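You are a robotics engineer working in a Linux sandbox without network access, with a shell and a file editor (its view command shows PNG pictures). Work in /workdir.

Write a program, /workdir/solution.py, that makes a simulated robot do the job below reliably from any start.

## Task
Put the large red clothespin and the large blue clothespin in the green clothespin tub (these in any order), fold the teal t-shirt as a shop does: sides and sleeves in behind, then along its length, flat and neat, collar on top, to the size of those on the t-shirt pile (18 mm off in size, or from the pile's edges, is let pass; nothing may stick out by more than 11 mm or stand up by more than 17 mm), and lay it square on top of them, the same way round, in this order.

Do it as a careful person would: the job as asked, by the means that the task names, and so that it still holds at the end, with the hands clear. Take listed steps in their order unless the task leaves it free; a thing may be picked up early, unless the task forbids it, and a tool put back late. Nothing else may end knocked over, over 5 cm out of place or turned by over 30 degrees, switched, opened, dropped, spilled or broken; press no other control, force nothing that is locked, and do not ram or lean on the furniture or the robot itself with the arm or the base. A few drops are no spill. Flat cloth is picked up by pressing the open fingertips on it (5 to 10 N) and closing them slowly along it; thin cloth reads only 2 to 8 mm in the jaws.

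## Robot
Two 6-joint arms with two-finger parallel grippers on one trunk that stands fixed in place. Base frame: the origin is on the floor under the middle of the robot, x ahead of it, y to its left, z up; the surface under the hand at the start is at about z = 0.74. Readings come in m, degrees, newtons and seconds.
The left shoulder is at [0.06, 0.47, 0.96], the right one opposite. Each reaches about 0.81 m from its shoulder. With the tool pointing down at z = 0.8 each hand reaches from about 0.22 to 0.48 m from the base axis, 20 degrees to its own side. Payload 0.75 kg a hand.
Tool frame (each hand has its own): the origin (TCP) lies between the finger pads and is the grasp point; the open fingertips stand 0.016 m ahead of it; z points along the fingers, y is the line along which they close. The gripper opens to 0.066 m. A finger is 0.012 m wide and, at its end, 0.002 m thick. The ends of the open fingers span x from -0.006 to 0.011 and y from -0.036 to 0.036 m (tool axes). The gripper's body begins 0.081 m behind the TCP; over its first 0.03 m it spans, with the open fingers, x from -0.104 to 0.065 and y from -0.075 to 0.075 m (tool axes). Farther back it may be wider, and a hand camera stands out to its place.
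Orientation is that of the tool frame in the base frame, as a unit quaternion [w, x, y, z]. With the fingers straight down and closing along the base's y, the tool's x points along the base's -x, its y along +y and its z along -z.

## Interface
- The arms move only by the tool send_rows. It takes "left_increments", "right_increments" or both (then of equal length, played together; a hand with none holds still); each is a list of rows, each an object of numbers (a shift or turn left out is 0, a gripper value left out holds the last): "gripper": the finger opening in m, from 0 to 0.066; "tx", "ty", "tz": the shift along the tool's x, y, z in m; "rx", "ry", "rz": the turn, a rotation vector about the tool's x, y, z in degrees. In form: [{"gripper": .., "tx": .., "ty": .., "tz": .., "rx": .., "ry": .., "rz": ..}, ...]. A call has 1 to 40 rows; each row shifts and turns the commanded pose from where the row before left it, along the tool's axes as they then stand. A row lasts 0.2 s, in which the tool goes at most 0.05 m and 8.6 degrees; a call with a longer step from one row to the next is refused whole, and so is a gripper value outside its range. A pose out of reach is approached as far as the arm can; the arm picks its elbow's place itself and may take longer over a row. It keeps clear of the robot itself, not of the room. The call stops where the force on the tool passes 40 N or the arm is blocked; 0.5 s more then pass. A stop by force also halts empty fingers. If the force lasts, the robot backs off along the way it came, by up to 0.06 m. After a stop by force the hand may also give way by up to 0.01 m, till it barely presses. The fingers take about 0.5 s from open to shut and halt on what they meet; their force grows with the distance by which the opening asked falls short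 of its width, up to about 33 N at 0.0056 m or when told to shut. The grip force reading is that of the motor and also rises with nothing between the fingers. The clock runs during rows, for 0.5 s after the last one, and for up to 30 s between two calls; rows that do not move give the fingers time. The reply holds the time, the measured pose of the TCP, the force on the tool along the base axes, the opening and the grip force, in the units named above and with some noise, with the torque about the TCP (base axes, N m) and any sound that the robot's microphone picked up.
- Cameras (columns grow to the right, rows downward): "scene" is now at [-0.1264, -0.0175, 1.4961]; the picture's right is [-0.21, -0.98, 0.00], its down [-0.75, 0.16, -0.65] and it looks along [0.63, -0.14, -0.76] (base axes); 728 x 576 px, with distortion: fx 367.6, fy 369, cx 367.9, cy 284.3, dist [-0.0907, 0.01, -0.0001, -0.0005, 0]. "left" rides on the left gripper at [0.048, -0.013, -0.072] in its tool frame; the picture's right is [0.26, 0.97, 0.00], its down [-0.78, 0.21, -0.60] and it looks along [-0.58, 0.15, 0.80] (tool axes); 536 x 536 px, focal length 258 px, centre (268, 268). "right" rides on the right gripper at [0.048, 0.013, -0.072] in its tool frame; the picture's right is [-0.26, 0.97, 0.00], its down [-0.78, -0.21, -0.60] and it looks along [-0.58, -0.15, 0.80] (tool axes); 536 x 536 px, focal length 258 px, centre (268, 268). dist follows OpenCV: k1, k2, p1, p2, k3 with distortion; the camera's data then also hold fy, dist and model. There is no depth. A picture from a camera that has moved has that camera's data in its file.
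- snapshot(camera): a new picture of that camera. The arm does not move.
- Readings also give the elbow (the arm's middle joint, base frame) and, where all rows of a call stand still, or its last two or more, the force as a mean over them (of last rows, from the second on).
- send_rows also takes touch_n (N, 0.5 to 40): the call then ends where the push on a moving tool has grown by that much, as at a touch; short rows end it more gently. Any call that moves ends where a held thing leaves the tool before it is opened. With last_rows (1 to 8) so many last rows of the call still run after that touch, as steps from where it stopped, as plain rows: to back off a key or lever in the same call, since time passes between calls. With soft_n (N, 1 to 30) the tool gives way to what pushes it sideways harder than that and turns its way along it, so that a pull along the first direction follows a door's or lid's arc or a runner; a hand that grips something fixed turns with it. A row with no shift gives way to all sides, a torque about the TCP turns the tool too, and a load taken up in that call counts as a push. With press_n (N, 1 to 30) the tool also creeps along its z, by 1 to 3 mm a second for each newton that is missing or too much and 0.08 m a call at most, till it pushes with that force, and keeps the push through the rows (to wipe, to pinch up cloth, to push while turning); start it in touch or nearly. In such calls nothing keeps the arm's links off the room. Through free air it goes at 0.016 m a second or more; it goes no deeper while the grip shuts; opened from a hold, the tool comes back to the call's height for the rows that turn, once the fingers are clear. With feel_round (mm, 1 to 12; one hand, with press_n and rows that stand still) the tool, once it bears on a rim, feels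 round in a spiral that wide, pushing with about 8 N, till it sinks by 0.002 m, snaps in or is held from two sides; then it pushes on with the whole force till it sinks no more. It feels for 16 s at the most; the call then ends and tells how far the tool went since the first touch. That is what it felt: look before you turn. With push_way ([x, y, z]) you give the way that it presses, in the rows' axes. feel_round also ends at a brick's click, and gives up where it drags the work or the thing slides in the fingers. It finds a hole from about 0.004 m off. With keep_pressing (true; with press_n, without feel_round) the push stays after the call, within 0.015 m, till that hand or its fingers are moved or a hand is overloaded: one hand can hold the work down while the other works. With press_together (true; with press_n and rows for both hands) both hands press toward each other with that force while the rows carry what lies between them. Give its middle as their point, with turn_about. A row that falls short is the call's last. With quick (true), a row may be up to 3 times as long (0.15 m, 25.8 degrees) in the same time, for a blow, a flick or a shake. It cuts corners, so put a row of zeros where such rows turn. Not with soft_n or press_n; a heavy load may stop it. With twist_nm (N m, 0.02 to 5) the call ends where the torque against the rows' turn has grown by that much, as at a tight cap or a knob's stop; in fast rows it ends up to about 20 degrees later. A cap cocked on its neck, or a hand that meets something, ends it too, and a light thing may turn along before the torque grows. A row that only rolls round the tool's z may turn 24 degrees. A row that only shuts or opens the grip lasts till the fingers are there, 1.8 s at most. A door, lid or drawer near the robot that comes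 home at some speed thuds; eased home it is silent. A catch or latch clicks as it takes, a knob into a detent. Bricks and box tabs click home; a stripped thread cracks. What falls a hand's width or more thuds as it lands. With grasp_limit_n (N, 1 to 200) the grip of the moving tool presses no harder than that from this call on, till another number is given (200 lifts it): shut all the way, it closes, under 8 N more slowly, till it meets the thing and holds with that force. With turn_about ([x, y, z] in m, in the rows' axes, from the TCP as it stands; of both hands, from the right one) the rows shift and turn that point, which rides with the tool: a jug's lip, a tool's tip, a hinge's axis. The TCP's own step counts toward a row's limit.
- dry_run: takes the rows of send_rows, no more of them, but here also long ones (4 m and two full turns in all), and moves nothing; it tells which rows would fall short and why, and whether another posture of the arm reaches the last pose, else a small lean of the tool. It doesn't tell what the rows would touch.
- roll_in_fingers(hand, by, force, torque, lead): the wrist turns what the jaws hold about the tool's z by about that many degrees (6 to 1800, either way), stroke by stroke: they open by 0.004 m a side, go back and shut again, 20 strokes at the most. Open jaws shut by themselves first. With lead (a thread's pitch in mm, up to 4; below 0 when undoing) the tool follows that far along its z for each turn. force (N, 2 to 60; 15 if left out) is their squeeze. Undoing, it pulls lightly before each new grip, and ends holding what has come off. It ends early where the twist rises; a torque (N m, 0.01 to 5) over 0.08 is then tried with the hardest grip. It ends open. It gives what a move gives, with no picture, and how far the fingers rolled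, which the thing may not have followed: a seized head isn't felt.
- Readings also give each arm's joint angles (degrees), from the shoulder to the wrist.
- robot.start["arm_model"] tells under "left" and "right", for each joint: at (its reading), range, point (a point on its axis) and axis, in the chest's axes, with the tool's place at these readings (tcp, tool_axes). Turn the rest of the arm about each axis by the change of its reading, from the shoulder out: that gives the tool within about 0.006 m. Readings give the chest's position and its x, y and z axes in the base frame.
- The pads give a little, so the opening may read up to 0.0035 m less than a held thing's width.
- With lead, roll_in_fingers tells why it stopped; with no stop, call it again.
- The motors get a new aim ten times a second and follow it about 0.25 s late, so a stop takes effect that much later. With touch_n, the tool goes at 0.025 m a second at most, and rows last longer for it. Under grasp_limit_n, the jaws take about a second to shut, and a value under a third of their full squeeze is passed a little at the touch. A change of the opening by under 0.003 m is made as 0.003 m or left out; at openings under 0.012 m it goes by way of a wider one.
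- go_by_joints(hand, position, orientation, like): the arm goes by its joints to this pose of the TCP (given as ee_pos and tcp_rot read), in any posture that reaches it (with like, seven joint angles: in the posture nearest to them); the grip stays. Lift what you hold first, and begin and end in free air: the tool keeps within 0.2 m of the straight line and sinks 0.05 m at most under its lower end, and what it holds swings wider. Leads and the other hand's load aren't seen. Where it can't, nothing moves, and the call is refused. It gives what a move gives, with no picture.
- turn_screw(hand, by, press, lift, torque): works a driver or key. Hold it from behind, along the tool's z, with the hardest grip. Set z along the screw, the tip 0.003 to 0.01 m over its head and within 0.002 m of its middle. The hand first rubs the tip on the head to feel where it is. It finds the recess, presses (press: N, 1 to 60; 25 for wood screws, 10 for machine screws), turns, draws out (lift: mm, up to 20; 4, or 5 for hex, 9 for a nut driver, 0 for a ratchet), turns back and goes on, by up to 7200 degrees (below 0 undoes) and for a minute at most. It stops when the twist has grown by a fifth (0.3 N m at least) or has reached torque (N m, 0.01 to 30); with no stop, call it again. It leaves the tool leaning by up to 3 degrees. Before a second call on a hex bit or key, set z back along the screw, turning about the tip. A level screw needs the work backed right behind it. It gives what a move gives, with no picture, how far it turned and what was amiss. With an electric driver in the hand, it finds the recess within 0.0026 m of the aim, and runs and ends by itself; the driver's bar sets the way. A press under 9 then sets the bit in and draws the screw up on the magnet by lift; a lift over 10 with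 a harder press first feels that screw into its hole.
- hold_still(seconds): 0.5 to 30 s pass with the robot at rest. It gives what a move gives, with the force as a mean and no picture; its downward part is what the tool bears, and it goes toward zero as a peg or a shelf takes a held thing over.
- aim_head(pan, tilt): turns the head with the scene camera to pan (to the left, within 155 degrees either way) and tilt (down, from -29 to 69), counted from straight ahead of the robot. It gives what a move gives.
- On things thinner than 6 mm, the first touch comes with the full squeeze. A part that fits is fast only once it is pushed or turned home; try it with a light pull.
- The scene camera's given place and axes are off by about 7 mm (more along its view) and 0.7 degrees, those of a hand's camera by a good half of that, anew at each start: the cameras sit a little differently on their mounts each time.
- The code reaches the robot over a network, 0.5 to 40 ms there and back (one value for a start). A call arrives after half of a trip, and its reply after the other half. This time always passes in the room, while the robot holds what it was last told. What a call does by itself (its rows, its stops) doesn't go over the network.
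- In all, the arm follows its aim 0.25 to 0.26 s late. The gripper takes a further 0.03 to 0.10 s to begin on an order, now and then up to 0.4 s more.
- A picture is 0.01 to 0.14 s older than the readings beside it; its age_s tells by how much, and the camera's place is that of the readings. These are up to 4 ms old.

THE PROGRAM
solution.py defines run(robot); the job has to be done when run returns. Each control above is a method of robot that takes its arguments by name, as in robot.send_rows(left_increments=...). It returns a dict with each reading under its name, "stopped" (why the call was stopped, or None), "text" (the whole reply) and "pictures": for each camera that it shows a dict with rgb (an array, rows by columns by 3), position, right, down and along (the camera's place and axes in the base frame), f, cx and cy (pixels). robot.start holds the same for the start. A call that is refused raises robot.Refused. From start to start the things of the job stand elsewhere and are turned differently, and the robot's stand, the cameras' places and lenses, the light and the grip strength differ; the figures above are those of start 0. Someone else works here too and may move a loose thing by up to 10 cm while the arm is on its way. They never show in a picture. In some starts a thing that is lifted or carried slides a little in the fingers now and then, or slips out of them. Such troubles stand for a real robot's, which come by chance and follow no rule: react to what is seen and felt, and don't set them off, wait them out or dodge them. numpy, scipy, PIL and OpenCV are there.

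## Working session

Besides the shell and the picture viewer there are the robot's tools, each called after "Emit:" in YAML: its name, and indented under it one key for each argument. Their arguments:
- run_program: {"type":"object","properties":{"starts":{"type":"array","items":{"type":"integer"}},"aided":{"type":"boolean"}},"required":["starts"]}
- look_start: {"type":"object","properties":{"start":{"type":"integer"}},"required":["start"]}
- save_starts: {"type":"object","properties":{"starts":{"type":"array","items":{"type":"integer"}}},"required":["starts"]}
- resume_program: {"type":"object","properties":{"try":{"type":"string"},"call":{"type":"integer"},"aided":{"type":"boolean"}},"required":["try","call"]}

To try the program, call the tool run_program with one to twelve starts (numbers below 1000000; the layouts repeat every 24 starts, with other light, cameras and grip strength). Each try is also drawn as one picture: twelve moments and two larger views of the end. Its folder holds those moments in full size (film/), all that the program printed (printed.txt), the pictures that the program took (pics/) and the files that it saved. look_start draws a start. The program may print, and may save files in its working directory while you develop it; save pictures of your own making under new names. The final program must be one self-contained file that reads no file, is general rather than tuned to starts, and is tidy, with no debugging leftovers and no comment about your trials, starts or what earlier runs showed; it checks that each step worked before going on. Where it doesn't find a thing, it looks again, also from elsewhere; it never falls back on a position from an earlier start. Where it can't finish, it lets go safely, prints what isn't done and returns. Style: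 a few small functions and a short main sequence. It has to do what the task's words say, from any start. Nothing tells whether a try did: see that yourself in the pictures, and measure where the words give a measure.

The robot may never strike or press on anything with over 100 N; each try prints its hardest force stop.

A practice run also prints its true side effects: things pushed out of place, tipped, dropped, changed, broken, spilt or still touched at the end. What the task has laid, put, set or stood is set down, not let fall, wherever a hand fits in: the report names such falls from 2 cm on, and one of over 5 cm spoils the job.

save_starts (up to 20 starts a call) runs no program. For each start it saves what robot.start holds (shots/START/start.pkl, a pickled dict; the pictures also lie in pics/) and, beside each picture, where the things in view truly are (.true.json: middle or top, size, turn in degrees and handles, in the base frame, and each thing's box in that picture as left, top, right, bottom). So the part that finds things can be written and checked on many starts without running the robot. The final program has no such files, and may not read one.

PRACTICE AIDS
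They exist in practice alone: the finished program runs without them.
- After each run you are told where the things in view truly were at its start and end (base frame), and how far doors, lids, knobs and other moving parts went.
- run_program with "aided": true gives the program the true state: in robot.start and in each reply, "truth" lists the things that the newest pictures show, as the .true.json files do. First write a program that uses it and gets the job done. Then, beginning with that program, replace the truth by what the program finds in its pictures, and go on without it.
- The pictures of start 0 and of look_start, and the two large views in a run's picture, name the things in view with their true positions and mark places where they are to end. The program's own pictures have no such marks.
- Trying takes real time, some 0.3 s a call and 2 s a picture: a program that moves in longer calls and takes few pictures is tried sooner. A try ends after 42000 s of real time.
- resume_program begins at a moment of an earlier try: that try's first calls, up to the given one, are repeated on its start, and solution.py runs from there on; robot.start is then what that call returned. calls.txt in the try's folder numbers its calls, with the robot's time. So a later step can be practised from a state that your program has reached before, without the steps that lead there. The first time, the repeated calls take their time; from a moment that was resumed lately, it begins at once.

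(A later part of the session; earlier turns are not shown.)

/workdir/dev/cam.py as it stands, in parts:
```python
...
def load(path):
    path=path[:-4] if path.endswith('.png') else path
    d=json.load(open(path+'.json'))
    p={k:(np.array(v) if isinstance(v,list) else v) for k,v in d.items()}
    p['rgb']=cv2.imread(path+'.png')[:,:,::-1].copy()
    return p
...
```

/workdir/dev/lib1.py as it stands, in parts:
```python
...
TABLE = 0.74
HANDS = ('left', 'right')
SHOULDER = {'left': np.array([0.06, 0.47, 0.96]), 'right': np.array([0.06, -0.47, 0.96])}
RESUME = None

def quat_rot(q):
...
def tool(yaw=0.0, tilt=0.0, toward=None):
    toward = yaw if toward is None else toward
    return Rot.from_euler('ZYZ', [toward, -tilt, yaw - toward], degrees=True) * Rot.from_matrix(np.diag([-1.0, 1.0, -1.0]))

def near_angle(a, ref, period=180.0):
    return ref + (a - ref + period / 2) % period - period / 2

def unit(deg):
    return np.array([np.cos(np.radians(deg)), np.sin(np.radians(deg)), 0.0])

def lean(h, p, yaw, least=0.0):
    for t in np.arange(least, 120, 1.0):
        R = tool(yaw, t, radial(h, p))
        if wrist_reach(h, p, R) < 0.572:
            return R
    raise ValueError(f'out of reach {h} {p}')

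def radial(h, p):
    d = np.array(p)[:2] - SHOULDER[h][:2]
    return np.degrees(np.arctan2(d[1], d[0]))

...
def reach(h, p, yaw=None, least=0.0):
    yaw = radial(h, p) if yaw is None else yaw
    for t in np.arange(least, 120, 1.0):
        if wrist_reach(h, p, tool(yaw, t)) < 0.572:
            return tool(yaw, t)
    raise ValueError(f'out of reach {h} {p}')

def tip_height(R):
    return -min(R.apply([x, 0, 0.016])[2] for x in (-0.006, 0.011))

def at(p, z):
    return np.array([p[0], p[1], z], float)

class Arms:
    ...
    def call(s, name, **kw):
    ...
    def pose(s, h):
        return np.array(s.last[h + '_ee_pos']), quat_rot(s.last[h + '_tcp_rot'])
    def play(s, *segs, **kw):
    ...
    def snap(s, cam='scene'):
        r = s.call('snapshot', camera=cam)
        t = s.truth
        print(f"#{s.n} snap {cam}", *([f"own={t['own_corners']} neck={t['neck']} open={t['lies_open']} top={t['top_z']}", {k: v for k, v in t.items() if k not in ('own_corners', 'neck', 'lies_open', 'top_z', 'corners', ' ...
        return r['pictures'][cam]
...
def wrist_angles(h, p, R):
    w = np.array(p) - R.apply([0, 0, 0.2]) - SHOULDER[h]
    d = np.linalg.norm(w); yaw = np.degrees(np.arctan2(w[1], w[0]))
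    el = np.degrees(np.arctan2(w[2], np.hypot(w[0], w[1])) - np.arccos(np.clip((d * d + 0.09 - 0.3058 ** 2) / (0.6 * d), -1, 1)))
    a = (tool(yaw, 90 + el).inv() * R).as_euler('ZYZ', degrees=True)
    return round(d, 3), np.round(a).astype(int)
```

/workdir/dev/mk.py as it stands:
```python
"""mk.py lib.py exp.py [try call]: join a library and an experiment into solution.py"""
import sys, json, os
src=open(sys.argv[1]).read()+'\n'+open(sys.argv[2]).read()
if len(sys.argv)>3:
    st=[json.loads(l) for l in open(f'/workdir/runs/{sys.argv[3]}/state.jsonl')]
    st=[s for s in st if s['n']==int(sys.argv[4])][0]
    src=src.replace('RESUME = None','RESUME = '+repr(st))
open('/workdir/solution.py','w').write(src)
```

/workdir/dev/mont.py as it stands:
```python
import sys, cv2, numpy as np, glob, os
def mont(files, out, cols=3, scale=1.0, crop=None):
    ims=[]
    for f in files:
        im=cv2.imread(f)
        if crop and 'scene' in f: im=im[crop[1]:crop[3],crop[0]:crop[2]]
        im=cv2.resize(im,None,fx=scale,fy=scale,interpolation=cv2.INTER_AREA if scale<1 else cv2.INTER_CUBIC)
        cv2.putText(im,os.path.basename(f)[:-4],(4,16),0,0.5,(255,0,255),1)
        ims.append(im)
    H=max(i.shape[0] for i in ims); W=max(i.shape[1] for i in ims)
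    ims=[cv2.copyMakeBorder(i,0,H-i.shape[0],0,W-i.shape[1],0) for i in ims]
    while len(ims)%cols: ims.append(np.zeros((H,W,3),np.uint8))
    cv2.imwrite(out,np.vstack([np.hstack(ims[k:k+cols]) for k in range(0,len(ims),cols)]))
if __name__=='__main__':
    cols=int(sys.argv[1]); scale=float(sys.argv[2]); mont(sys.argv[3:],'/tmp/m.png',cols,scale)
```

View /tmp/m.png

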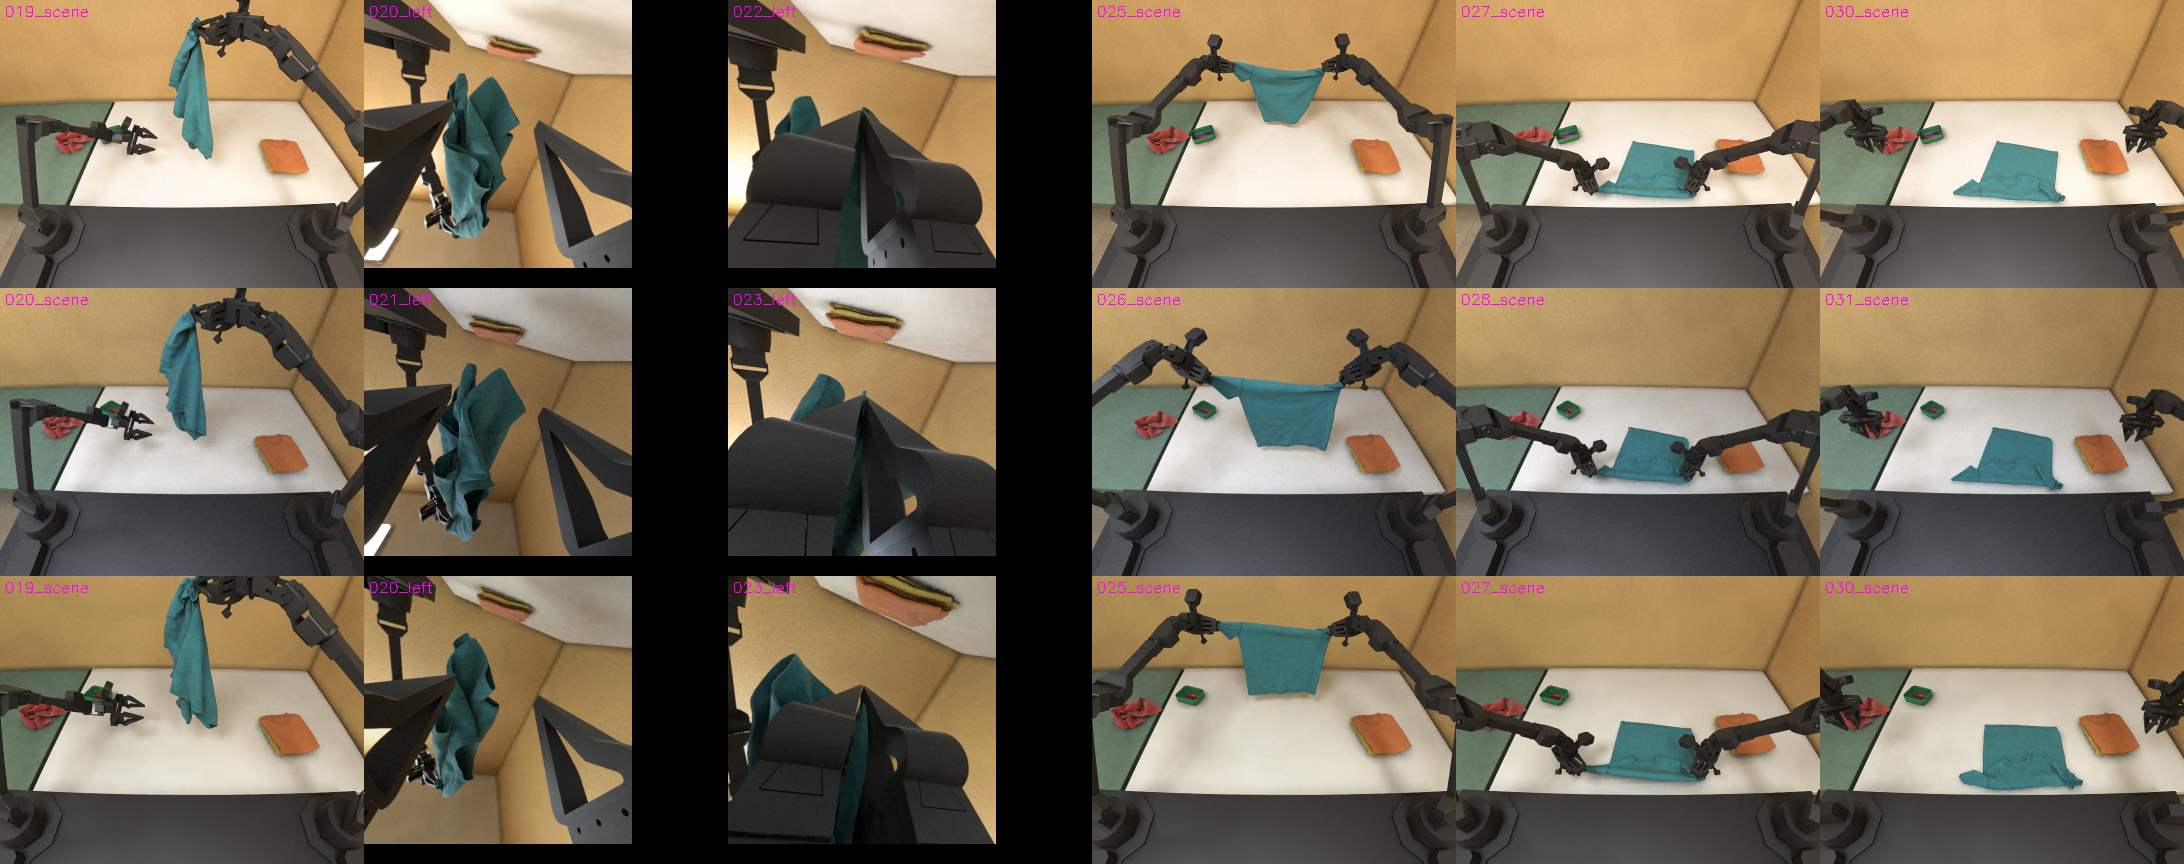

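```bash
cd /workdir; python3 - <<'EOF'
import json
d={}
for i in range(24):
    for c in ['scene','left','right']:
        for t in json.load(open(f'shots/{i}/pics/000_{c}.true.json'))['things']:
            if t['name']=='peg tub': d[tuple(t['top'][:2])]=i
s=open('dev/lib1.py').read()
s=s.replace("RESUME = None","RESUME = None\nLAYOUT = "+repr(d)+"\n\ndef print(*a):\n    with open('log.txt', 'a') as f: f.write(' '.join(map(str, a)) + '\\n')\n")
s+='''
SIDE = {'left': 1, 'right': -1}
OTHER = {'left': 'right', 'right': 'left'}

def clear_table(A, T):
    tub, tyaw = np.array(T['peg tub']['top']), T['peg tub']['yaw']
    A.call('aim_head', pan=0, tilt=46)
    A.play(dict(right=([0.30, -0.45, 1.05], tool(0))))
    for k, name in enumerate(['large red clothespin', 'large blue clothespin']):
        p = at(T[name]['centre'], 0.76)
        R = lean('left', p, near_angle(T[name]['yaw'], radial('left', p)))
        A.play(dict(left=(at(p, 0.86), R), left_grip=0.05), dict(left=at(p, 0.79)), dict(left=at(p, 0.757), step=0.015), dict(left_grip=0.0))
        yaw = near_angle(tyaw, radial('left', tub))
        q = tub + unit(yaw + 90) * (0.016 if k else -0.016)
        R = lean('left', at(q, 0.76), yaw)
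        A.play(dict(left=at(p, 0.84)), dict(left=(at(q, 0.84), R)), dict(left=at(q, 0.763), step=0.02), dict(left_grip=0.028), dict(left=at(q, 0.85)))
    q = tub + unit(yaw + 90) * 0.048
    A.play(dict(left=at(q, 0.85), left_grip=0.035), dict(left=at(q, 0.777), step=0.02), dict(left_grip=0.0))
    q2 = np.array([0.45, 0.50, 0.79])
    R2 = lean('left', q2, yaw)
    A.play(dict(left=at(q, 0.79)), dict(left=(q2, R2), step=0.03), dict(left=at(q2, 0.777)), dict(left_grip=0.035), dict(left=at(q2, 0.87)))
    A.play(dict(left=([0.40, 0.35, 1.0], tool(-30)), left_grip=0.066))

def pinch(A, pts, opening=0.05, press=0.012, pics=False):
    low = {h: at(p, TABLE + tip_height(R)) for h, (p, R) in pts.items()}
    A.play({**{h: (low[h] + [0, 0, 0.09], R) for h, (p, R) in pts.items()}, **{h + '_grip': opening for h in pts}}, {h: low[h] + [0, 0, 0.025] for h in pts})
    aim = {h: at(A.cmd[h][0] + (low[h] - A.pose(h)[0]), low[h][2] - press) for h in pts}
    if pics: [A.snap(h) for h in pts]
    A.play({**{h: aim[h] + [0, 0, 0.003] for h in pts}, 'step': 0.02}, {**{h: aim[h] - [0, 0, 0.003] for h in pts}, **{h + '_grip': 0.014 for h in pts}, 'rows': 3}, {**aim, **{h + '_grip': 0.0 for h in pts}})
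    if pics: [A.snap(h) for h in pts]

def both(x, half, z, least=0, y=0.0, turn=0.0):
    g = {}
    for h, s in SIDE.items():
        p = np.array([x, y, z]) + unit(90 + turn) * s * half; g[h] = (p, reach(h, p, least=least))
    return g

def park(A):
    A.play({h: A.cmd[h][0] + [0, 0, 0.08] for h in HANDS}, dict(left=([0.33, 0.50, 1.0], tool(0)), right=([0.33, -0.50, 1.0], tool(0))))

def toward(p, q, d):
    v = at(q, 0) - at(p, 0)
    return np.array(p, float) + v / np.linalg.norm(v) * d

def open_by_sleeves(A):
    A.snap()
    p = toward(at(A.truth['own_corners'][2], 0.76), A.truth['centre'], 0.012)
    a = 'left' if p[1] > 0.03 else 'right'; b = OTHER[a]; s = SIDE[b]
    if a == 'left': A.play(dict(right=([0.40, -0.35, 1.0], tool(30))))
    pinch(A, {a: (p, reach(a, p, least=10))})
    q = [0.45, -0.05 * s, 1.0]; q2 = [0.42, -0.03 * s, 1.38]
    A.play({a: (q, reach(a, q, least=30)), b: ([0.42, 0.30 * s, 0.96], tool(-75 * s, 30))}, {a: (q2, reach(a, q2, least=70)), b: ([0.45, 0.15 * s, 0.92], tool(-90 * s, 80))}, dict(rows=2))
    A.snap(); A.snap(b)
    p = np.array(A.truth['own_corners'][3]) + [0, 0, 0.018]
    A.play({b: p + [0, 0.06 * s, 0], b + '_grip': 0.045}, {b: p - [0, 0.010 * s, 0], 'step': 0.03}, {b: p - [0, 0.013 * s, 0], b + '_grip': 0.0}, dict(rows=2))
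    d = np.linalg.norm(A.pose('left')[0] - A.pose('right')[0]); print('d', d)
    v = np.array([0, 0.7 * s, -0.7]) * (d / 2 - 0.03); m = np.array([0.48, 0, 1.19])
    A.play({b: (m + v, tool(-70 * s, 55)), a: (m - v, reach(a, m - v, least=60))}, both(0.66, d / 2, 1.16, y=0.05 * s), dict(rows=1))
    A.snap()
    A.play(both(0.56, d / 2, 1.02, 20, y=0.06 * s), both(0.42, d / 2, 0.86, y=0.06 * s), both(0.28, d / 2, 0.785, y=0.06 * s), dict(left_grip=0.04, right_grip=0.04))
    park(A)
    A.snap()
'''
open('dev/lib1.py','w').write(s)
EOF
cat > dev/e.py <<'EOF'
def run(robot):
    A = Arms(robot)
    T = {t['name']: t for t in robot.start['truth']}
    V = [0, 4, 5, 12, 15, 16, 10, 23].index(LAYOUT[tuple(T['peg tub']['top'][:2])]) % 4
    print('variant', V)
    clear_table(A, T)
    open_by_sleeves(A)
    hem = sorted(A.truth['own_corners'][:2], key=lambda p: -p[1])
    c = np.mean([np.mean(hem, 0), A.truth['neck']], 0)
    pts = {h: toward(at(p, 0.76), c, 0.012) for h, p in zip(HANDS, hem)}
    pinch(A, {h: (p, reach(h, p)) for h, p in pts.items()}, opening=0.04, pics=True)
    half = np.linalg.norm(pts['left'] - pts['right']) / 2
    print('half', half)
    if V == 0:
        A.play(both(0.45, half, 1.0), both(0.5, half, 1.28, 40), both(0.70, half, 1.22), dict(rows=1)); A.snap()
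        A.play(both(0.60, half, 1.12, 20), both(0.42, half, 0.88), both(0.27, half, 0.775))
    elif V == 1:
        A.play(both(0.45, half, 1.0), both(0.40, half, 1.27, 40), dict(rows=2)); A.snap()
        A.play({**both(0.66, half, 1.24, 55), 'rows': 2}, dict(rows=1), {**both(0.48, half, 0.90, 20), 'step': 0.145}, {**both(0.27, half, 0.775), 'step': 0.08}, quick=True)
    elif V == 2:
        A.play(both(0.45, half, 1.0), both(0.45, half, 1.25, 40, y=-0.05, turn=-35), both(0.49, half, 1.22, 40, y=-0.14, turn=-48), dict(rows=1)); A.snap()
        A.play(both(0.47, half, 1.08, 20, y=-0.03, turn=-65), both(0.45, half, 0.90, y=0.11, turn=-80), both(0.44, half, 0.785, y=0.22, turn=-85))
    else:
        A.play(both(0.45, half, 1.0), both(0.45, half, 1.25, 40, y=0.1, turn=-70), dict(rows=2)); A.snap()
        A.play({**both(0.47, half, 1.2, 55, y=-0.08, turn=-65), 'rows': 2}, dict(rows=1), {**both(0.45, half, 0.90, 20, y=0.05, turn=-80), 'step': 0.145}, {**both(0.44, half, 0.785, y=0.22, turn=-85), 'step': 0.08}, quick=True)
    A.snap()
    A.play(dict(left_grip=0.04, right_grip=0.04))
    park(A)
    A.snap()
    A.play(dict(right=([0.38, -0.08, 1.1], tool(0, 35, 50))))
    A.snap('right')
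EOF
python3 dev/mk.py dev/lib1.py dev/e.py; cd dev; python3 -c "
exec(open('../solution.py').read().replace('def print','def print2'))
half=0.16
for a in [both(0.45, half, 1.0), both(0.5, half, 1.28, 40), both(0.70, half, 1.22),both(0.60, half, 1.12, 20),both(0.66, half, 1.24, 55),both(0.45, half, 1.25, 40, y=-0.05, turn=-35), both(0.49, half, 1.22, 40, y=-0.14, turn=-48),both(0.47, half, 1.08, 20, y=-0.03, turn=-65), both(0.45, half, 0.90, y=0.11, turn=-80), both(0.44, half, 0.785, y=0.22, turn=-85), both(0.45, half, 1.25, 40, y=0.1, turn=-70),both(0.47, half, 1.2, 55, y=-0.08, turn=-65),both(0.66,0.235,1.16,y=0.05)]:
    print([(np.round(a[h][0],2),wrist_angles(h,*a[h])[1][1]) for h in HANDS])
"
```

```text
Traceback (most recent call last):
  File "<string>", line 4, in <module>
    for a in [both(0.45, half, 1.0), both(0.5, half, 1.28, 40), both(0.70, half, 1.22),both(0.60, half, 1.12, 20),both(0.66, half, 1.24, 55),both(0.45, half, 1.25, 40, y=-0.05, turn=-35), both(0.49, half, 1.22, 40, y=-0.14, turn=-48),both(0.47, half, 1.08, 20, y=-0.03, turn=-65), both(0.45, half, 0.90, y=0.11, turn=-80), both(0.44, half, 0.785, y=0.22, turn=-85), both(0.45, half, 1.25, 40, y=0.1, turn=-70),both(0.47, half, 1.2, 55, y=-0.08, turn=-65),both(0.66,0.235,1.16,y=0.05)]:
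                                                                                                                                                                                            ~~~~^^^^^^^^^^^^^^^^^^^^^^^^^^^^^^^^^^^^^^^^^
  File "<string>", line 163, in both
  File "<string>", line 47, in reach
ValueError: out of reach left [ 0.60890317 -0.0329391   1.22      ]
```

```bash
cd /workdir; sed -i 's/both(0.45, half, 1.25, 40, y=-0.05, turn=-35), both(0.49, half, 1.22, 40, y=-0.14, turn=-48)/both(0.45, half, 1.25, 40, y=-0.03, turn=-35), both(0.46, half, 1.21, 40, y=-0.11, turn=-48)/; s/both(0.47, half, 1.08, 20, y=-0.03, turn=-65)/both(0.45, half, 1.08, 20, y=-0.01, turn=-65)/; s/both(0.47, half, 1.2, 55, y=-0.08, turn=-65)/both(0.44, half, 1.2, 55, y=-0.06, turn=-65)/; s/both(0.70, half, 1.22)/both(0.68, half, 1.22)/; s/both(0.45, half, 0.90, 20, y=0.05, turn=-80)/both(0.44, half, 0.90, 20, y=0.07, turn=-80)/' dev/e.py; python3 dev/mk.py dev/lib1.py dev/e.py; cd dev; python3 -c "
import re
src=open('../solution.py').read()
exec(src.replace('def print','def print2'))
half=0.16;d=0.47;s=1
for e in re.findall(r'both\(0[^)]*\)',src):
    try:
        a=eval(e); print(e,[(np.round(a[h][0],2),wrist_angles(h,*a[h])[1][1].item()) for h in HANDS])
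    except Exception as x: print(e,x)
"
```

```text
both(0.66, d / 2, 1.16, y=0.05 * s) [(array([0.66, 0.28, 1.16]), 53), (array([ 0.66, -0.18,  1.16]), 39)]
both(0.56, d / 2, 1.02, 20, y=0.06 * s) [(array([0.56, 0.3 , 1.02]), 68), (array([ 0.56, -0.18,  1.02]), 76)]
both(0.42, d / 2, 0.86, y=0.06 * s) [(array([0.42, 0.3 , 0.86]), 56), (array([ 0.42, -0.18,  0.86]), 63)]
both(0.28, d / 2, 0.785, y=0.06 * s) [(array([0.28, 0.3 , 0.78]), 32), (array([ 0.28, -0.18,  0.78]), 41)]
both(0.45, half, 1.0) [(array([0.45, 0.16, 1.  ]), 91), (array([ 0.45, -0.16,  1.  ]), 91)]
both(0.5, half, 1.28, 40) [(array([0.5 , 0.16, 1.28]), 63), (array([ 0.5 , -0.16,  1.28]), 63)]
both(0.68, half, 1.22) [(array([0.68, 0.16, 1.22]), 17), (array([ 0.68, -0.16,  1.22]), 17)]
both(0.60, half, 1.12, 20) [(array([0.6 , 0.16, 1.12]), 58), (array([ 0.6 , -0.16,  1.12]), 58)]
both(0.42, half, 0.88) [(array([0.42, 0.16, 0.88]), 68), (array([ 0.42, -0.16,  0.88]), 68)]
both(0.27, half, 0.775) [(array([0.27, 0.16, 0.78]), 40), (array([ 0.27, -0.16,  0.78]), 40)]
both(0.45, half, 1.0) [(array([0.45, 0.16, 1.  ]), 91), (array([ 0.45, -0.16,  1.  ]), 91)]
both(0.40, half, 1.27, 40) [(array([0.4 , 0.16, 1.27]), 84), (array([ 0.4 , -0.16,  1.27]), 84)]
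both(0.66, half, 1.24, 55) [(array([0.66, 0.16, 1.24]), 22), (array([ 0.66, -0.16,  1.24]), 22)]
both(0.48, half, 0.90, 20) [(array([0.48, 0.16, 0.9 ]), 46), (array([ 0.48, -0.16,  0.9 ]), 46)]
both(0.27, half, 0.775) [(array([0.27, 0.16, 0.78]), 40), (array([ 0.27, -0.16,  0.78]), 40)]
both(0.45, half, 1.0) [(array([0.45, 0.16, 1.  ]), 91), (array([ 0.45, -0.16,  1.  ]), 91)]
both(0.45, half, 1.25, 40, y=-0.03, turn=-35) [(array([0.54, 0.1 , 1.25]), 48), (array([ 0.36, -0.16,  1.25]), 78)]
both(0.46, half, 1.21, 40, y=-0.11, turn=-48) [(array([ 0.58, -0.  ,  1.21]), 15), (array([ 0.34, -0.22,  1.21]), 69)]
both(0.45, half, 1.08, 20, y=-0.01, turn=-65) [(array([0.6 , 0.06, 1.08]), 42), (array([ 0.3 , -0.08,  1.08]), 73)]
both(0.45, half, 0.90, y=0.11, turn=-80) [(array([0.61, 0.14, 0.9 ]), 57), (array([0.29, 0.08, 0.9 ]), 71)]
both(0.44, half, 0.785, y=0.22, turn=-85) [(array([0.6 , 0.23, 0.78]), 68), (array([0.28, 0.21, 0.78]), 22)]
both(0.45, half, 1.0) [(array([0.45, 0.16, 1.  ]), 91), (array([ 0.45, -0.16,  1.  ]), 91)]
both(0.45, half, 1.25, 40, y=0.1, turn=-70) [(array([0.6 , 0.15, 1.25]), 42), (array([0.3 , 0.05, 1.25]), 59)]
both(0.44, half, 1.2, 55, y=-0.06, turn=-65) [(array([0.59, 0.01, 1.2 ]), 18), (array([ 0.29, -0.13,  1.2 ]), 45)]
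both(0.44, half, 0.90, 20, y=0.07, turn=-80) [(array([0.6, 0.1, 0.9]), 54), (array([0.28, 0.04, 0.9 ]), 51)]
both(0.44, half, 0.785, y=0.22, turn=-85) [(array([0.6 , 0.23, 0.78]), 68), (array([0.28, 0.21, 0.78]), 22)]
```

Emit:
run_program:
  starts: [0,4,5,12,15,16,10,23]
  aided: true

```text
start 0: the program ran to its end; ended at 69 s after 36 calls; force stops 0; side effects: none; picture: runs/011_start0/film.png
truly, at the start (base frame, m): large red clothespin middle [0.292, 0.067, 0.748], turned 167.0 degrees; peg tub top [0.553, 0.215, 0.744], turned -64.0 degrees; large blue clothespin middle [0.448, 0.064, 0.748], turned -96.0 degrees; teal t-shirt middle [0.483, -0.173, 0.768], its own corners (two of the hem, then the upper outer ends) [[0.485, -0.216, 0.743], [0.425, -0.2, 0.741], [0.506, -0.033, 0.741], [0.524, -0.251, 0.745]], the middle of its top edge [0.539, -0.223, 0.742], 22% lying open
truly, at the end (base frame, m): large red clothespin middle [0.388, 0.471, 0.752], turned 100.0 degrees; peg tub top [0.403, 0.475, 0.744], turned -68.0 degrees; large blue clothespin middle [0.419, 0.483, 0.752], turned -69.0 degrees; teal t-shirt middle [0.464, 0.002, 0.747], its own corners (two of the hem, then the upper outer ends) [[0.273, 0.167, 0.762], [0.272, -0.151, 0.746], [0.537, -0.152, 0.775], [0.618, 0.198, 0.76]], the middle of its top edge [0.655, -0.012, 0.742], 78% lying open; green clothespin tub middle [0.403, 0.475, 0.76], turned -68.0 degrees; red shop towel middle [0.623, 0.676, 0.758], its own corners [[0.579, 0.685, 0.741], [0.543, 0.618, 0.755], [0.661, 0.527, 0.742], [0.641, 0.803, 0.741]], 33% lying open

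start 4: the program crashed; ended at 57 s after 21 calls; force stops 0; side effects: none; picture: runs/011_start4/film.png
truly, at the start (base frame, m): large red clothespin middle [0.302, 0.197, 0.748], turned -70.0 degrees; peg tub top [0.554, 0.218, 0.744], turned -124.0 degrees; large blue clothespin middle [0.381, 0.116, 0.748], turned -107.0 degrees; teal t-shirt middle [0.47, -0.106, 0.768], its own corners (two of the hem, then the upper outer ends) [[0.484, -0.146, 0.743], [0.422, -0.149, 0.741], [0.45, 0.035, 0.741], [0.532, -0.168, 0.745]], the middle of its top edge [0.538, -0.137, 0.742], 22% lying open; green clothespin tub middle [0.554, 0.218, 0.76], turned -124.0 degrees
truly, at the end (base frame, m): large red clothespin middle [0.503, 0.452, 0.752], turned 55.0 degrees; peg tub top [0.496, 0.469, 0.744], turned -126.0 degrees; large blue clothespin middle [0.48, 0.469, 0.752], turned 54.0 degrees; teal t-shirt middle [0.494, -0.194, 0.759], its own corners (two of the hem, then the upper outer ends) [[0.547, -0.173, 0.742], [0.544, -0.18, 0.8], [0.279, -0.158, 0.751], [0.606, -0.172, 0.741]], the middle of its top edge [0.521, -0.248, 0.776], 28% lying open; folded orange t-shirt middle [0.432, -0.504, 0.771], turned -82.0 degrees; folded yellow t-shirt middle [0.444, -0.494, 0.75], turned -85.0 degrees; green clothespin tub middle [0.496, 0.469, 0.76], turned -126.0 degrees; red shop towel middle [0.623, 0.726, 0.758], its own corners [[0.579, 0.735, 0.741], [0.543, 0.668, 0.755], [0.661, 0.577, 0.742], [0.641, 0.853, 0.741]], 33% lying open
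Traceback (most recent call last):
  File "solution.py", line 202, in run
    pinch(A, {h: (p, reach(h, p)) for h, p in pts.items()}, opening=0.04, pics=True)
                     ~~~~~^^^^^^
  File "solution.py", line 47, in reach
    raise ValueError(f'out of reach {h} {p}')
ValueError: out of reach left [ 0.54303258 -0.18432518  0.76      ]

start 5: the program crashed; ended at 54 s after 21 calls; force stops 0; side effects: none; picture: runs/011_start5/film.png
truly, at the start (base frame, m): large red clothespin middle [0.282, 0.29, 0.748], turned 41.0 degrees; peg tub top [0.544, 0.256, 0.744], turned -117.0 degrees; large blue clothespin middle [0.383, 0.234, 0.748], turned 91.0 degrees; teal t-shirt middle [0.474, -0.177, 0.768], its own corners (two of the hem, then the upper outer ends) [[0.494, -0.216, 0.743], [0.433, -0.227, 0.741], [0.435, -0.04, 0.741], [0.544, -0.231, 0.745]], the middle of its top edge [0.546, -0.199, 0.742], 22% lying open; green clothespin tub middle [0.544, 0.256, 0.76], turned -117.0 degrees
truly, at the end (base frame, m): large red clothespin middle [0.511, 0.466, 0.752], turned 72.0 degrees; peg tub top [0.497, 0.479, 0.744], turned -110.0 degrees; large blue clothespin middle [0.482, 0.484, 0.752], turned -107.0 degrees; teal t-shirt middle [0.513, -0.186, 0.761], its own corners (two of the hem, then the upper outer ends) [[0.539, -0.177, 0.741], [0.567, -0.106, 0.742], [0.285, -0.146, 0.741], [0.624, -0.124, 0.742]], the middle of its top edge [0.527, -0.197, 0.799], 27% lying open; folded orange t-shirt middle [0.502, -0.489, 0.771], turned -81.0 degrees; green clothespin tub middle [0.497, 0.479, 0.76], turned -110.0 degrees; folded yellow t-shirt middle [0.513, -0.476, 0.75], turned -83.0 degrees; red shop towel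 middle [0.623, 0.726, 0.758], its own corners [[0.579, 0.735, 0.741], [0.543, 0.668, 0.755], [0.661, 0.577, 0.742], [0.641, 0.853, 0.741]], 33% lying open
Traceback (most recent call last):
  File "solution.py", line 202, in run
    pinch(A, {h: (p, reach(h, p)) for h, p in pts.items()}, opening=0.04, pics=True)
                     ~~~~~^^^^^^
  File "solution.py", line 47, in reach
    raise ValueError(f'out of reach {h} {p}')
ValueError: out of reach left [ 0.56228877 -0.1170365   0.76      ]

start 12: the program crashed; ended at 50 s after 22 calls; force stops 0; side effects: none; picture: runs/011_start12/film.png
truly, at the start (base frame, m): large red clothespin middle [0.276, 0.227, 0.748], turned -65.0 degrees; peg tub top [0.604, 0.17, 0.744], turned -71.0 degrees; large blue clothespin middle [0.475, 0.315, 0.748], turned -68.0 degrees; teal t-shirt middle [0.474, -0.005, 0.768], its own corners (two of the hem, then the upper outer ends) [[0.487, -0.046, 0.743], [0.425, -0.047, 0.741], [0.457, 0.137, 0.741], [0.534, -0.069, 0.745]], the middle of its top edge [0.541, -0.037, 0.742], 22% lying open; green clothespin tub middle [0.604, 0.17, 0.76], turned -71.0 degrees
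truly, at the end (base frame, m): large red clothespin middle [0.399, 0.473, 0.752], turned -70.0 degrees; peg tub top [0.411, 0.478, 0.744], turned -69.0 degrees; large blue clothespin middle [0.434, 0.485, 0.752], turned -67.0 degrees; teal t-shirt middle [0.503, 0.156, 0.76], its own corners (two of the hem, then the upper outer ends) [[0.603, 0.169, 0.741], [0.577, 0.124, 0.751], [0.306, 0.178, 0.753], [0.531, 0.093, 0.741]], the middle of its top edge [0.544, 0.14, 0.78], 24% lying open; folded orange t-shirt middle [0.392, -0.465, 0.771], turned -83.0 degrees; folded yellow t-shirt middle [0.404, -0.455, 0.75], turned -86.0 degrees; green clothespin tub middle [0.411, 0.478, 0.76], turned -69.0 degrees
Traceback (most recent call last):
  File "solution.py", line 202, in run
    pinch(A, {h: (p, reach(h, p)) for h, p in pts.items()}, opening=0.04, pics=True)
                     ~~~~~^^^^^^
  File "solution.py", line 47, in reach
    raise ValueError(f'out of reach {h} {p}')
ValueError: out of reach right [0.57146812 0.13464887 0.76      ]

start 15: the program ran to its end; ended at 65 s after 37 calls; force stops 0; side effects: clothespin was dropped, not set down; large red clothespin was let fall 6 cm into its place; picture: runs/011_start15/film.png
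truly, at the start (base frame, m): large red clothespin middle [0.319, 0.225, 0.748], turned 55.0 degrees; peg tub top [0.564, 0.336, 0.744], turned -108.0 degrees; large blue clothespin middle [0.446, 0.231, 0.748], turned -133.0 degrees; teal t-shirt middle [0.472, 0.031, 0.768], its own corners (two of the hem, then the upper outer ends) [[0.46, -0.011, 0.743], [0.408, 0.024, 0.741], [0.54, 0.156, 0.741], [0.485, -0.057, 0.745]], the middle of its top edge [0.509, -0.035, 0.742], 22% lying open; green clothespin tub middle [0.564, 0.336, 0.76], turned -108.0 degrees
truly, at the end (base frame, m): large red clothespin middle [0.449, 0.28, 0.748], turned -4.0 degrees; peg tub top [0.564, 0.336, 0.744], turned -108.0 degrees; large blue clothespin middle [0.446, 0.23, 0.748], turned -132.0 degrees; teal t-shirt middle [0.458, -0.007, 0.746], its own corners (two of the hem, then the upper outer ends) [[0.288, -0.151, 0.752], [0.281, 0.16, 0.752], [0.589, 0.233, 0.754], [0.602, -0.185, 0.761]], the middle of its top edge [0.669, -0.016, 0.742], 83% lying open; green clothespin tub middle [0.564, 0.336, 0.76], turned -108.0 degrees

start 16: the program ran to its end; ended at 68 s after 36 calls; force stops 0; side effects: none; picture: runs/011_start16/film.png
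truly, at the start (base frame, m): large red clothespin middle [0.306, 0.103, 0.748], turned -55.0 degrees; peg tub top [0.532, 0.129, 0.744], turned -114.0 degrees; large blue clothespin middle [0.276, 0.222, 0.748], turned -95.0 degrees; teal t-shirt middle [0.512, -0.122, 0.768], its own corners (two of the hem, then the upper outer ends) [[0.531, -0.161, 0.743], [0.47, -0.171, 0.741], [0.474, 0.015, 0.741], [0.582, -0.176, 0.745]], the middle of its top edge [0.584, -0.144, 0.742], 22% lying open; green clothespin tub middle [0.532, 0.129, 0.76], turned -114.0 degrees
truly, at the end (base frame, m): large red clothespin middle [0.402, 0.455, 0.752], turned -86.0 degrees; peg tub top [0.417, 0.457, 0.744], turned -91.0 degrees; large blue clothespin middle [0.437, 0.448, 0.752], turned -89.0 degrees; teal t-shirt middle [0.509, -0.165, 0.762], its own corners (two of the hem, then the upper outer ends) [[0.576, -0.256, 0.761], [0.267, -0.176, 0.766], [0.535, -0.238, 0.741], [0.468, -0.034, 0.741]], the middle of its top edge [0.569, -0.174, 0.741], 28% lying open; green clothespin tub middle [0.417, 0.457, 0.76], turned -91.0 degrees; red shop towel middle [0.623, 0.726, 0.758], its own corners [[0.579, 0.735, 0.741], [0.543, 0.668, 0.755], [0.661, 0.577, 0.742], [0.641, 0.853, 0.741]], 33% lying open

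start 10: the program ran to its end; ended at 73 s after 37 calls; force stops 0; side effects: none; picture: runs/011_start10/film.png
truly, at the start (base frame, m): large red clothespin middle [0.302, 0.21, 0.748], turned 15.0 degrees; peg tub top [0.465, 0.265, 0.744], turned -108.0 degrees; large blue clothespin middle [0.263, 0.338, 0.748], turned -114.0 degrees; teal t-shirt middle [0.438, 0.036, 0.768], its own corners (two of the hem, then the upper outer ends) [[0.453, -0.004, 0.743], [0.392, -0.008, 0.741], [0.415, 0.177, 0.741], [0.502, -0.025, 0.745]], the middle of its top edge [0.507, 0.007, 0.742], 22% lying open; green clothespin tub middle [0.465, 0.265, 0.76], turned -108.0 degrees
truly, at the end (base frame, m): large red clothespin middle [0.398, 0.524, 0.752], turned -117.0 degrees; peg tub top [0.407, 0.513, 0.744], turned -112.0 degrees; large blue clothespin middle [0.42, 0.505, 0.752], turned -112.0 degrees; teal t-shirt middle [0.442, 0.019, 0.748], its own corners (two of the hem, then the upper outer ends) [[0.329, 0.219, 0.756], [0.592, 0.253, 0.743], [0.617, -0.011, 0.741], [0.323, -0.122, 0.761]], the middle of its top edge [0.439, -0.155, 0.742], 75% lying open; green clothespin tub middle [0.407, 0.513, 0.76], turned -112.0 degrees

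start 23: the program ran to its end; ended at 68 s after 37 calls; force stops 0; side effects: none; picture: runs/011_start23/film.png
truly, at the start (base frame, m): large red clothespin middle [0.294, 0.342, 0.748], turned 132.0 degrees; peg tub top [0.463, 0.253, 0.744], turned -93.0 degrees; large blue clothespin middle [0.272, 0.241, 0.748], turned -86.0 degrees; teal t-shirt middle [0.488, -0.028, 0.768], its own corners (two of the hem, then the upper outer ends) [[0.483, -0.071, 0.743], [0.426, -0.045, 0.741], [0.535, 0.107, 0.741], [0.515, -0.112, 0.745]], the middle of its top edge [0.535, -0.087, 0.742], 22% lying open; green clothespin tub middle [0.463, 0.253, 0.76], turned -93.0 degrees
truly, at the end (base frame, m): large red clothespin middle [0.393, 0.508, 0.752], turned 94.0 degrees; peg tub top [0.405, 0.502, 0.744], turned -95.0 degrees; large blue clothespin middle [0.425, 0.494, 0.752], turned -95.0 degrees; teal t-shirt middle [0.46, 0.021, 0.749], its own corners (two of the hem, then the upper outer ends) [[0.301, 0.245, 0.755], [0.606, 0.253, 0.743], [0.648, -0.042, 0.741], [0.305, -0.16, 0.765]], the middle of its top edge [0.44, -0.034, 0.742], 66% lying open; green clothespin tub middle [0.405, 0.502, 0.76], turned -95.0 degrees
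```

```bash
cd /workdir; for s in 0 4 5 12 15 16 10 23; do d=runs/011_start$s; echo $d; grep -E '!!|half' $d/log.txt | cut -c1-170; tail -3 $d/log.txt | head -2 | cut -c1-200; done;  python3 dev/mont.py 6 0.5 $(for s in 0 4 5 12 15 16 10 23; do d=runs/011_start$s;  ls $d/pics/*scene.png | grep -v /000_ | tail -6; done)
```

```text
runs/011_start0
half 0.15728358848039645
#34 snap scene own=[[0.273, 0.167, 0.762], [0.272, -0.151, 0.746], [0.537, -0.152, 0.775], [0.618, 0.198, 0.76]] neck=[0.655, -0.012, 0.742] open=0.78 top=0.783 {}
#35 t=68.7 r=502 r pos=[ 0.378 -0.084  1.1  ] err=[-2 -5  0] F=[-5.4, -7.7, -4.5] w=0.0403 gf=0.1
runs/011_start4
#20 t=56.7 r=354 l pos=[0.327 0.498 0.997] err=[-3 -3 -3] F=[-6.4, -2.2, -2.7] w=0.04 gf=0.1
#20 t=56.7 r=354 r pos=[ 0.326 -0.495  0.993] err=[-4  5 -7] F=[-0.5, 1.2, -4.1] w=0.0398 gf=0.0
runs/011_start5
#20 t=53.8 r=318 l pos=[0.326 0.498 0.998] err=[-4 -2 -2] F=[-5.6, -0.8, -4.0] w=0.04 gf=0.0
#20 t=53.8 r=318 r pos=[ 0.325 -0.498  0.994] err=[-5  2 -6] F=[-5.6, 1.1, -2.5] w=0.0405 gf=0.0
runs/011_start12
#21 t=49.5 r=344 l pos=[0.327 0.499 0.999] err=[-3 -1 -1] F=[-5.0, -1.0, -4.3] w=0.04 gf=0.1
#21 t=49.5 r=344 r pos=[ 0.326 -0.496  0.994] err=[-4  4 -5] F=[-3.6, 1.5, -3.2] w=0.04 gf=0.1
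runs/011_start15
   !! left hand out of reach, approached as far as the arm can: row 13 (row 13: joint 6 at its end (1 is at the shoulder); short by 0.014 m and 8.0 degrees)
   !! left hand out of reach, approached as far as the arm can: row 1 (row 1: joint 6 at its end (1 is at the shoulder); short by 0.003 m and 7.0 degrees)
   !! left hand out of reach, approached as far as the arm can: row 2 (row 2: joint 6 at its end (1 is at the shoulder); short by 0.007 m and 4.0 degrees)
   !! left hand out of reach, approached as far as the arm can: row 1 (row 1: joint 6 at its end (1 is at the shoulder); short by 0.024 m and 1.0 degrees)
   !! left hand out of reach, approached as far as the arm can: row 1 (row 1: joint 6 at its end (1 is at the shoulder); short by 0.024 m and 1.0 degrees)
half 0.15621285323981285
#35 snap scene own=[[0.288, -0.151, 0.752], [0.281, 0.16, 0.752], [0.589, 0.233, 0.754], [0.602, -0.185, 0.761]] neck=[0.669, -0.016, 0.742] open=0.83 top=0.776 {}
#36 t=64.8 r=487 r pos=[ 0.376 -0.086  1.1  ] err=[-4 -6  0] F=[-5.9, -6.8, -4.2] w=0.0399 gf=0.0
runs/011_start16
   !! left hand out of reach, approached as far as the arm can: row 1 (row 1: the arm is stretched; short by 0.004 m and 0.0 degrees)
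half 0.16325724083623386
#34 snap scene own=[[0.576, -0.256, 0.761], [0.267, -0.176, 0.766], [0.535, -0.238, 0.741], [0.468, -0.034, 0.741]] neck=[0.569, -0.174, 0.741] open=0.28 top=0.798 {}
#35 t=67.8 r=457 r pos=[ 0.376 -0.085  1.1  ] err=[-4 -5  0] F=[-5.0, -5.9, -3.5] w=0.0397 gf=0.0
runs/011_start10
half 0.15455830329857298
#35 snap scene own=[[0.329, 0.219, 0.756], [0.592, 0.253, 0.743], [0.617, -0.011, 0.741], [0.323, -0.122, 0.761]] neck=[0.439, -0.155, 0.742] open=0.75 top=0.778 {}
#36 t=72.7 r=504 r pos=[ 0.376 -0.085  1.099] err=[-4 -5 -1] F=[-4.7, -7.5, -4.2] w=0.0398 gf=0.0
runs/011_start23
half 0.1616848472645692
#35 snap scene own=[[0.301, 0.245, 0.755], [0.606, 0.253, 0.743], [0.648, -0.042, 0.741], [0.305, -0.16, 0.765]] neck=[0.44, -0.034, 0.742] open=0.66 top=0.784 {}
#36 t=68.4 r=480 r pos=[ 0.38  -0.085  1.099] err=[ 0 -5 -1] F=[-5.1, -6.3, -3.2] w=0.0403 gf=0.1
```

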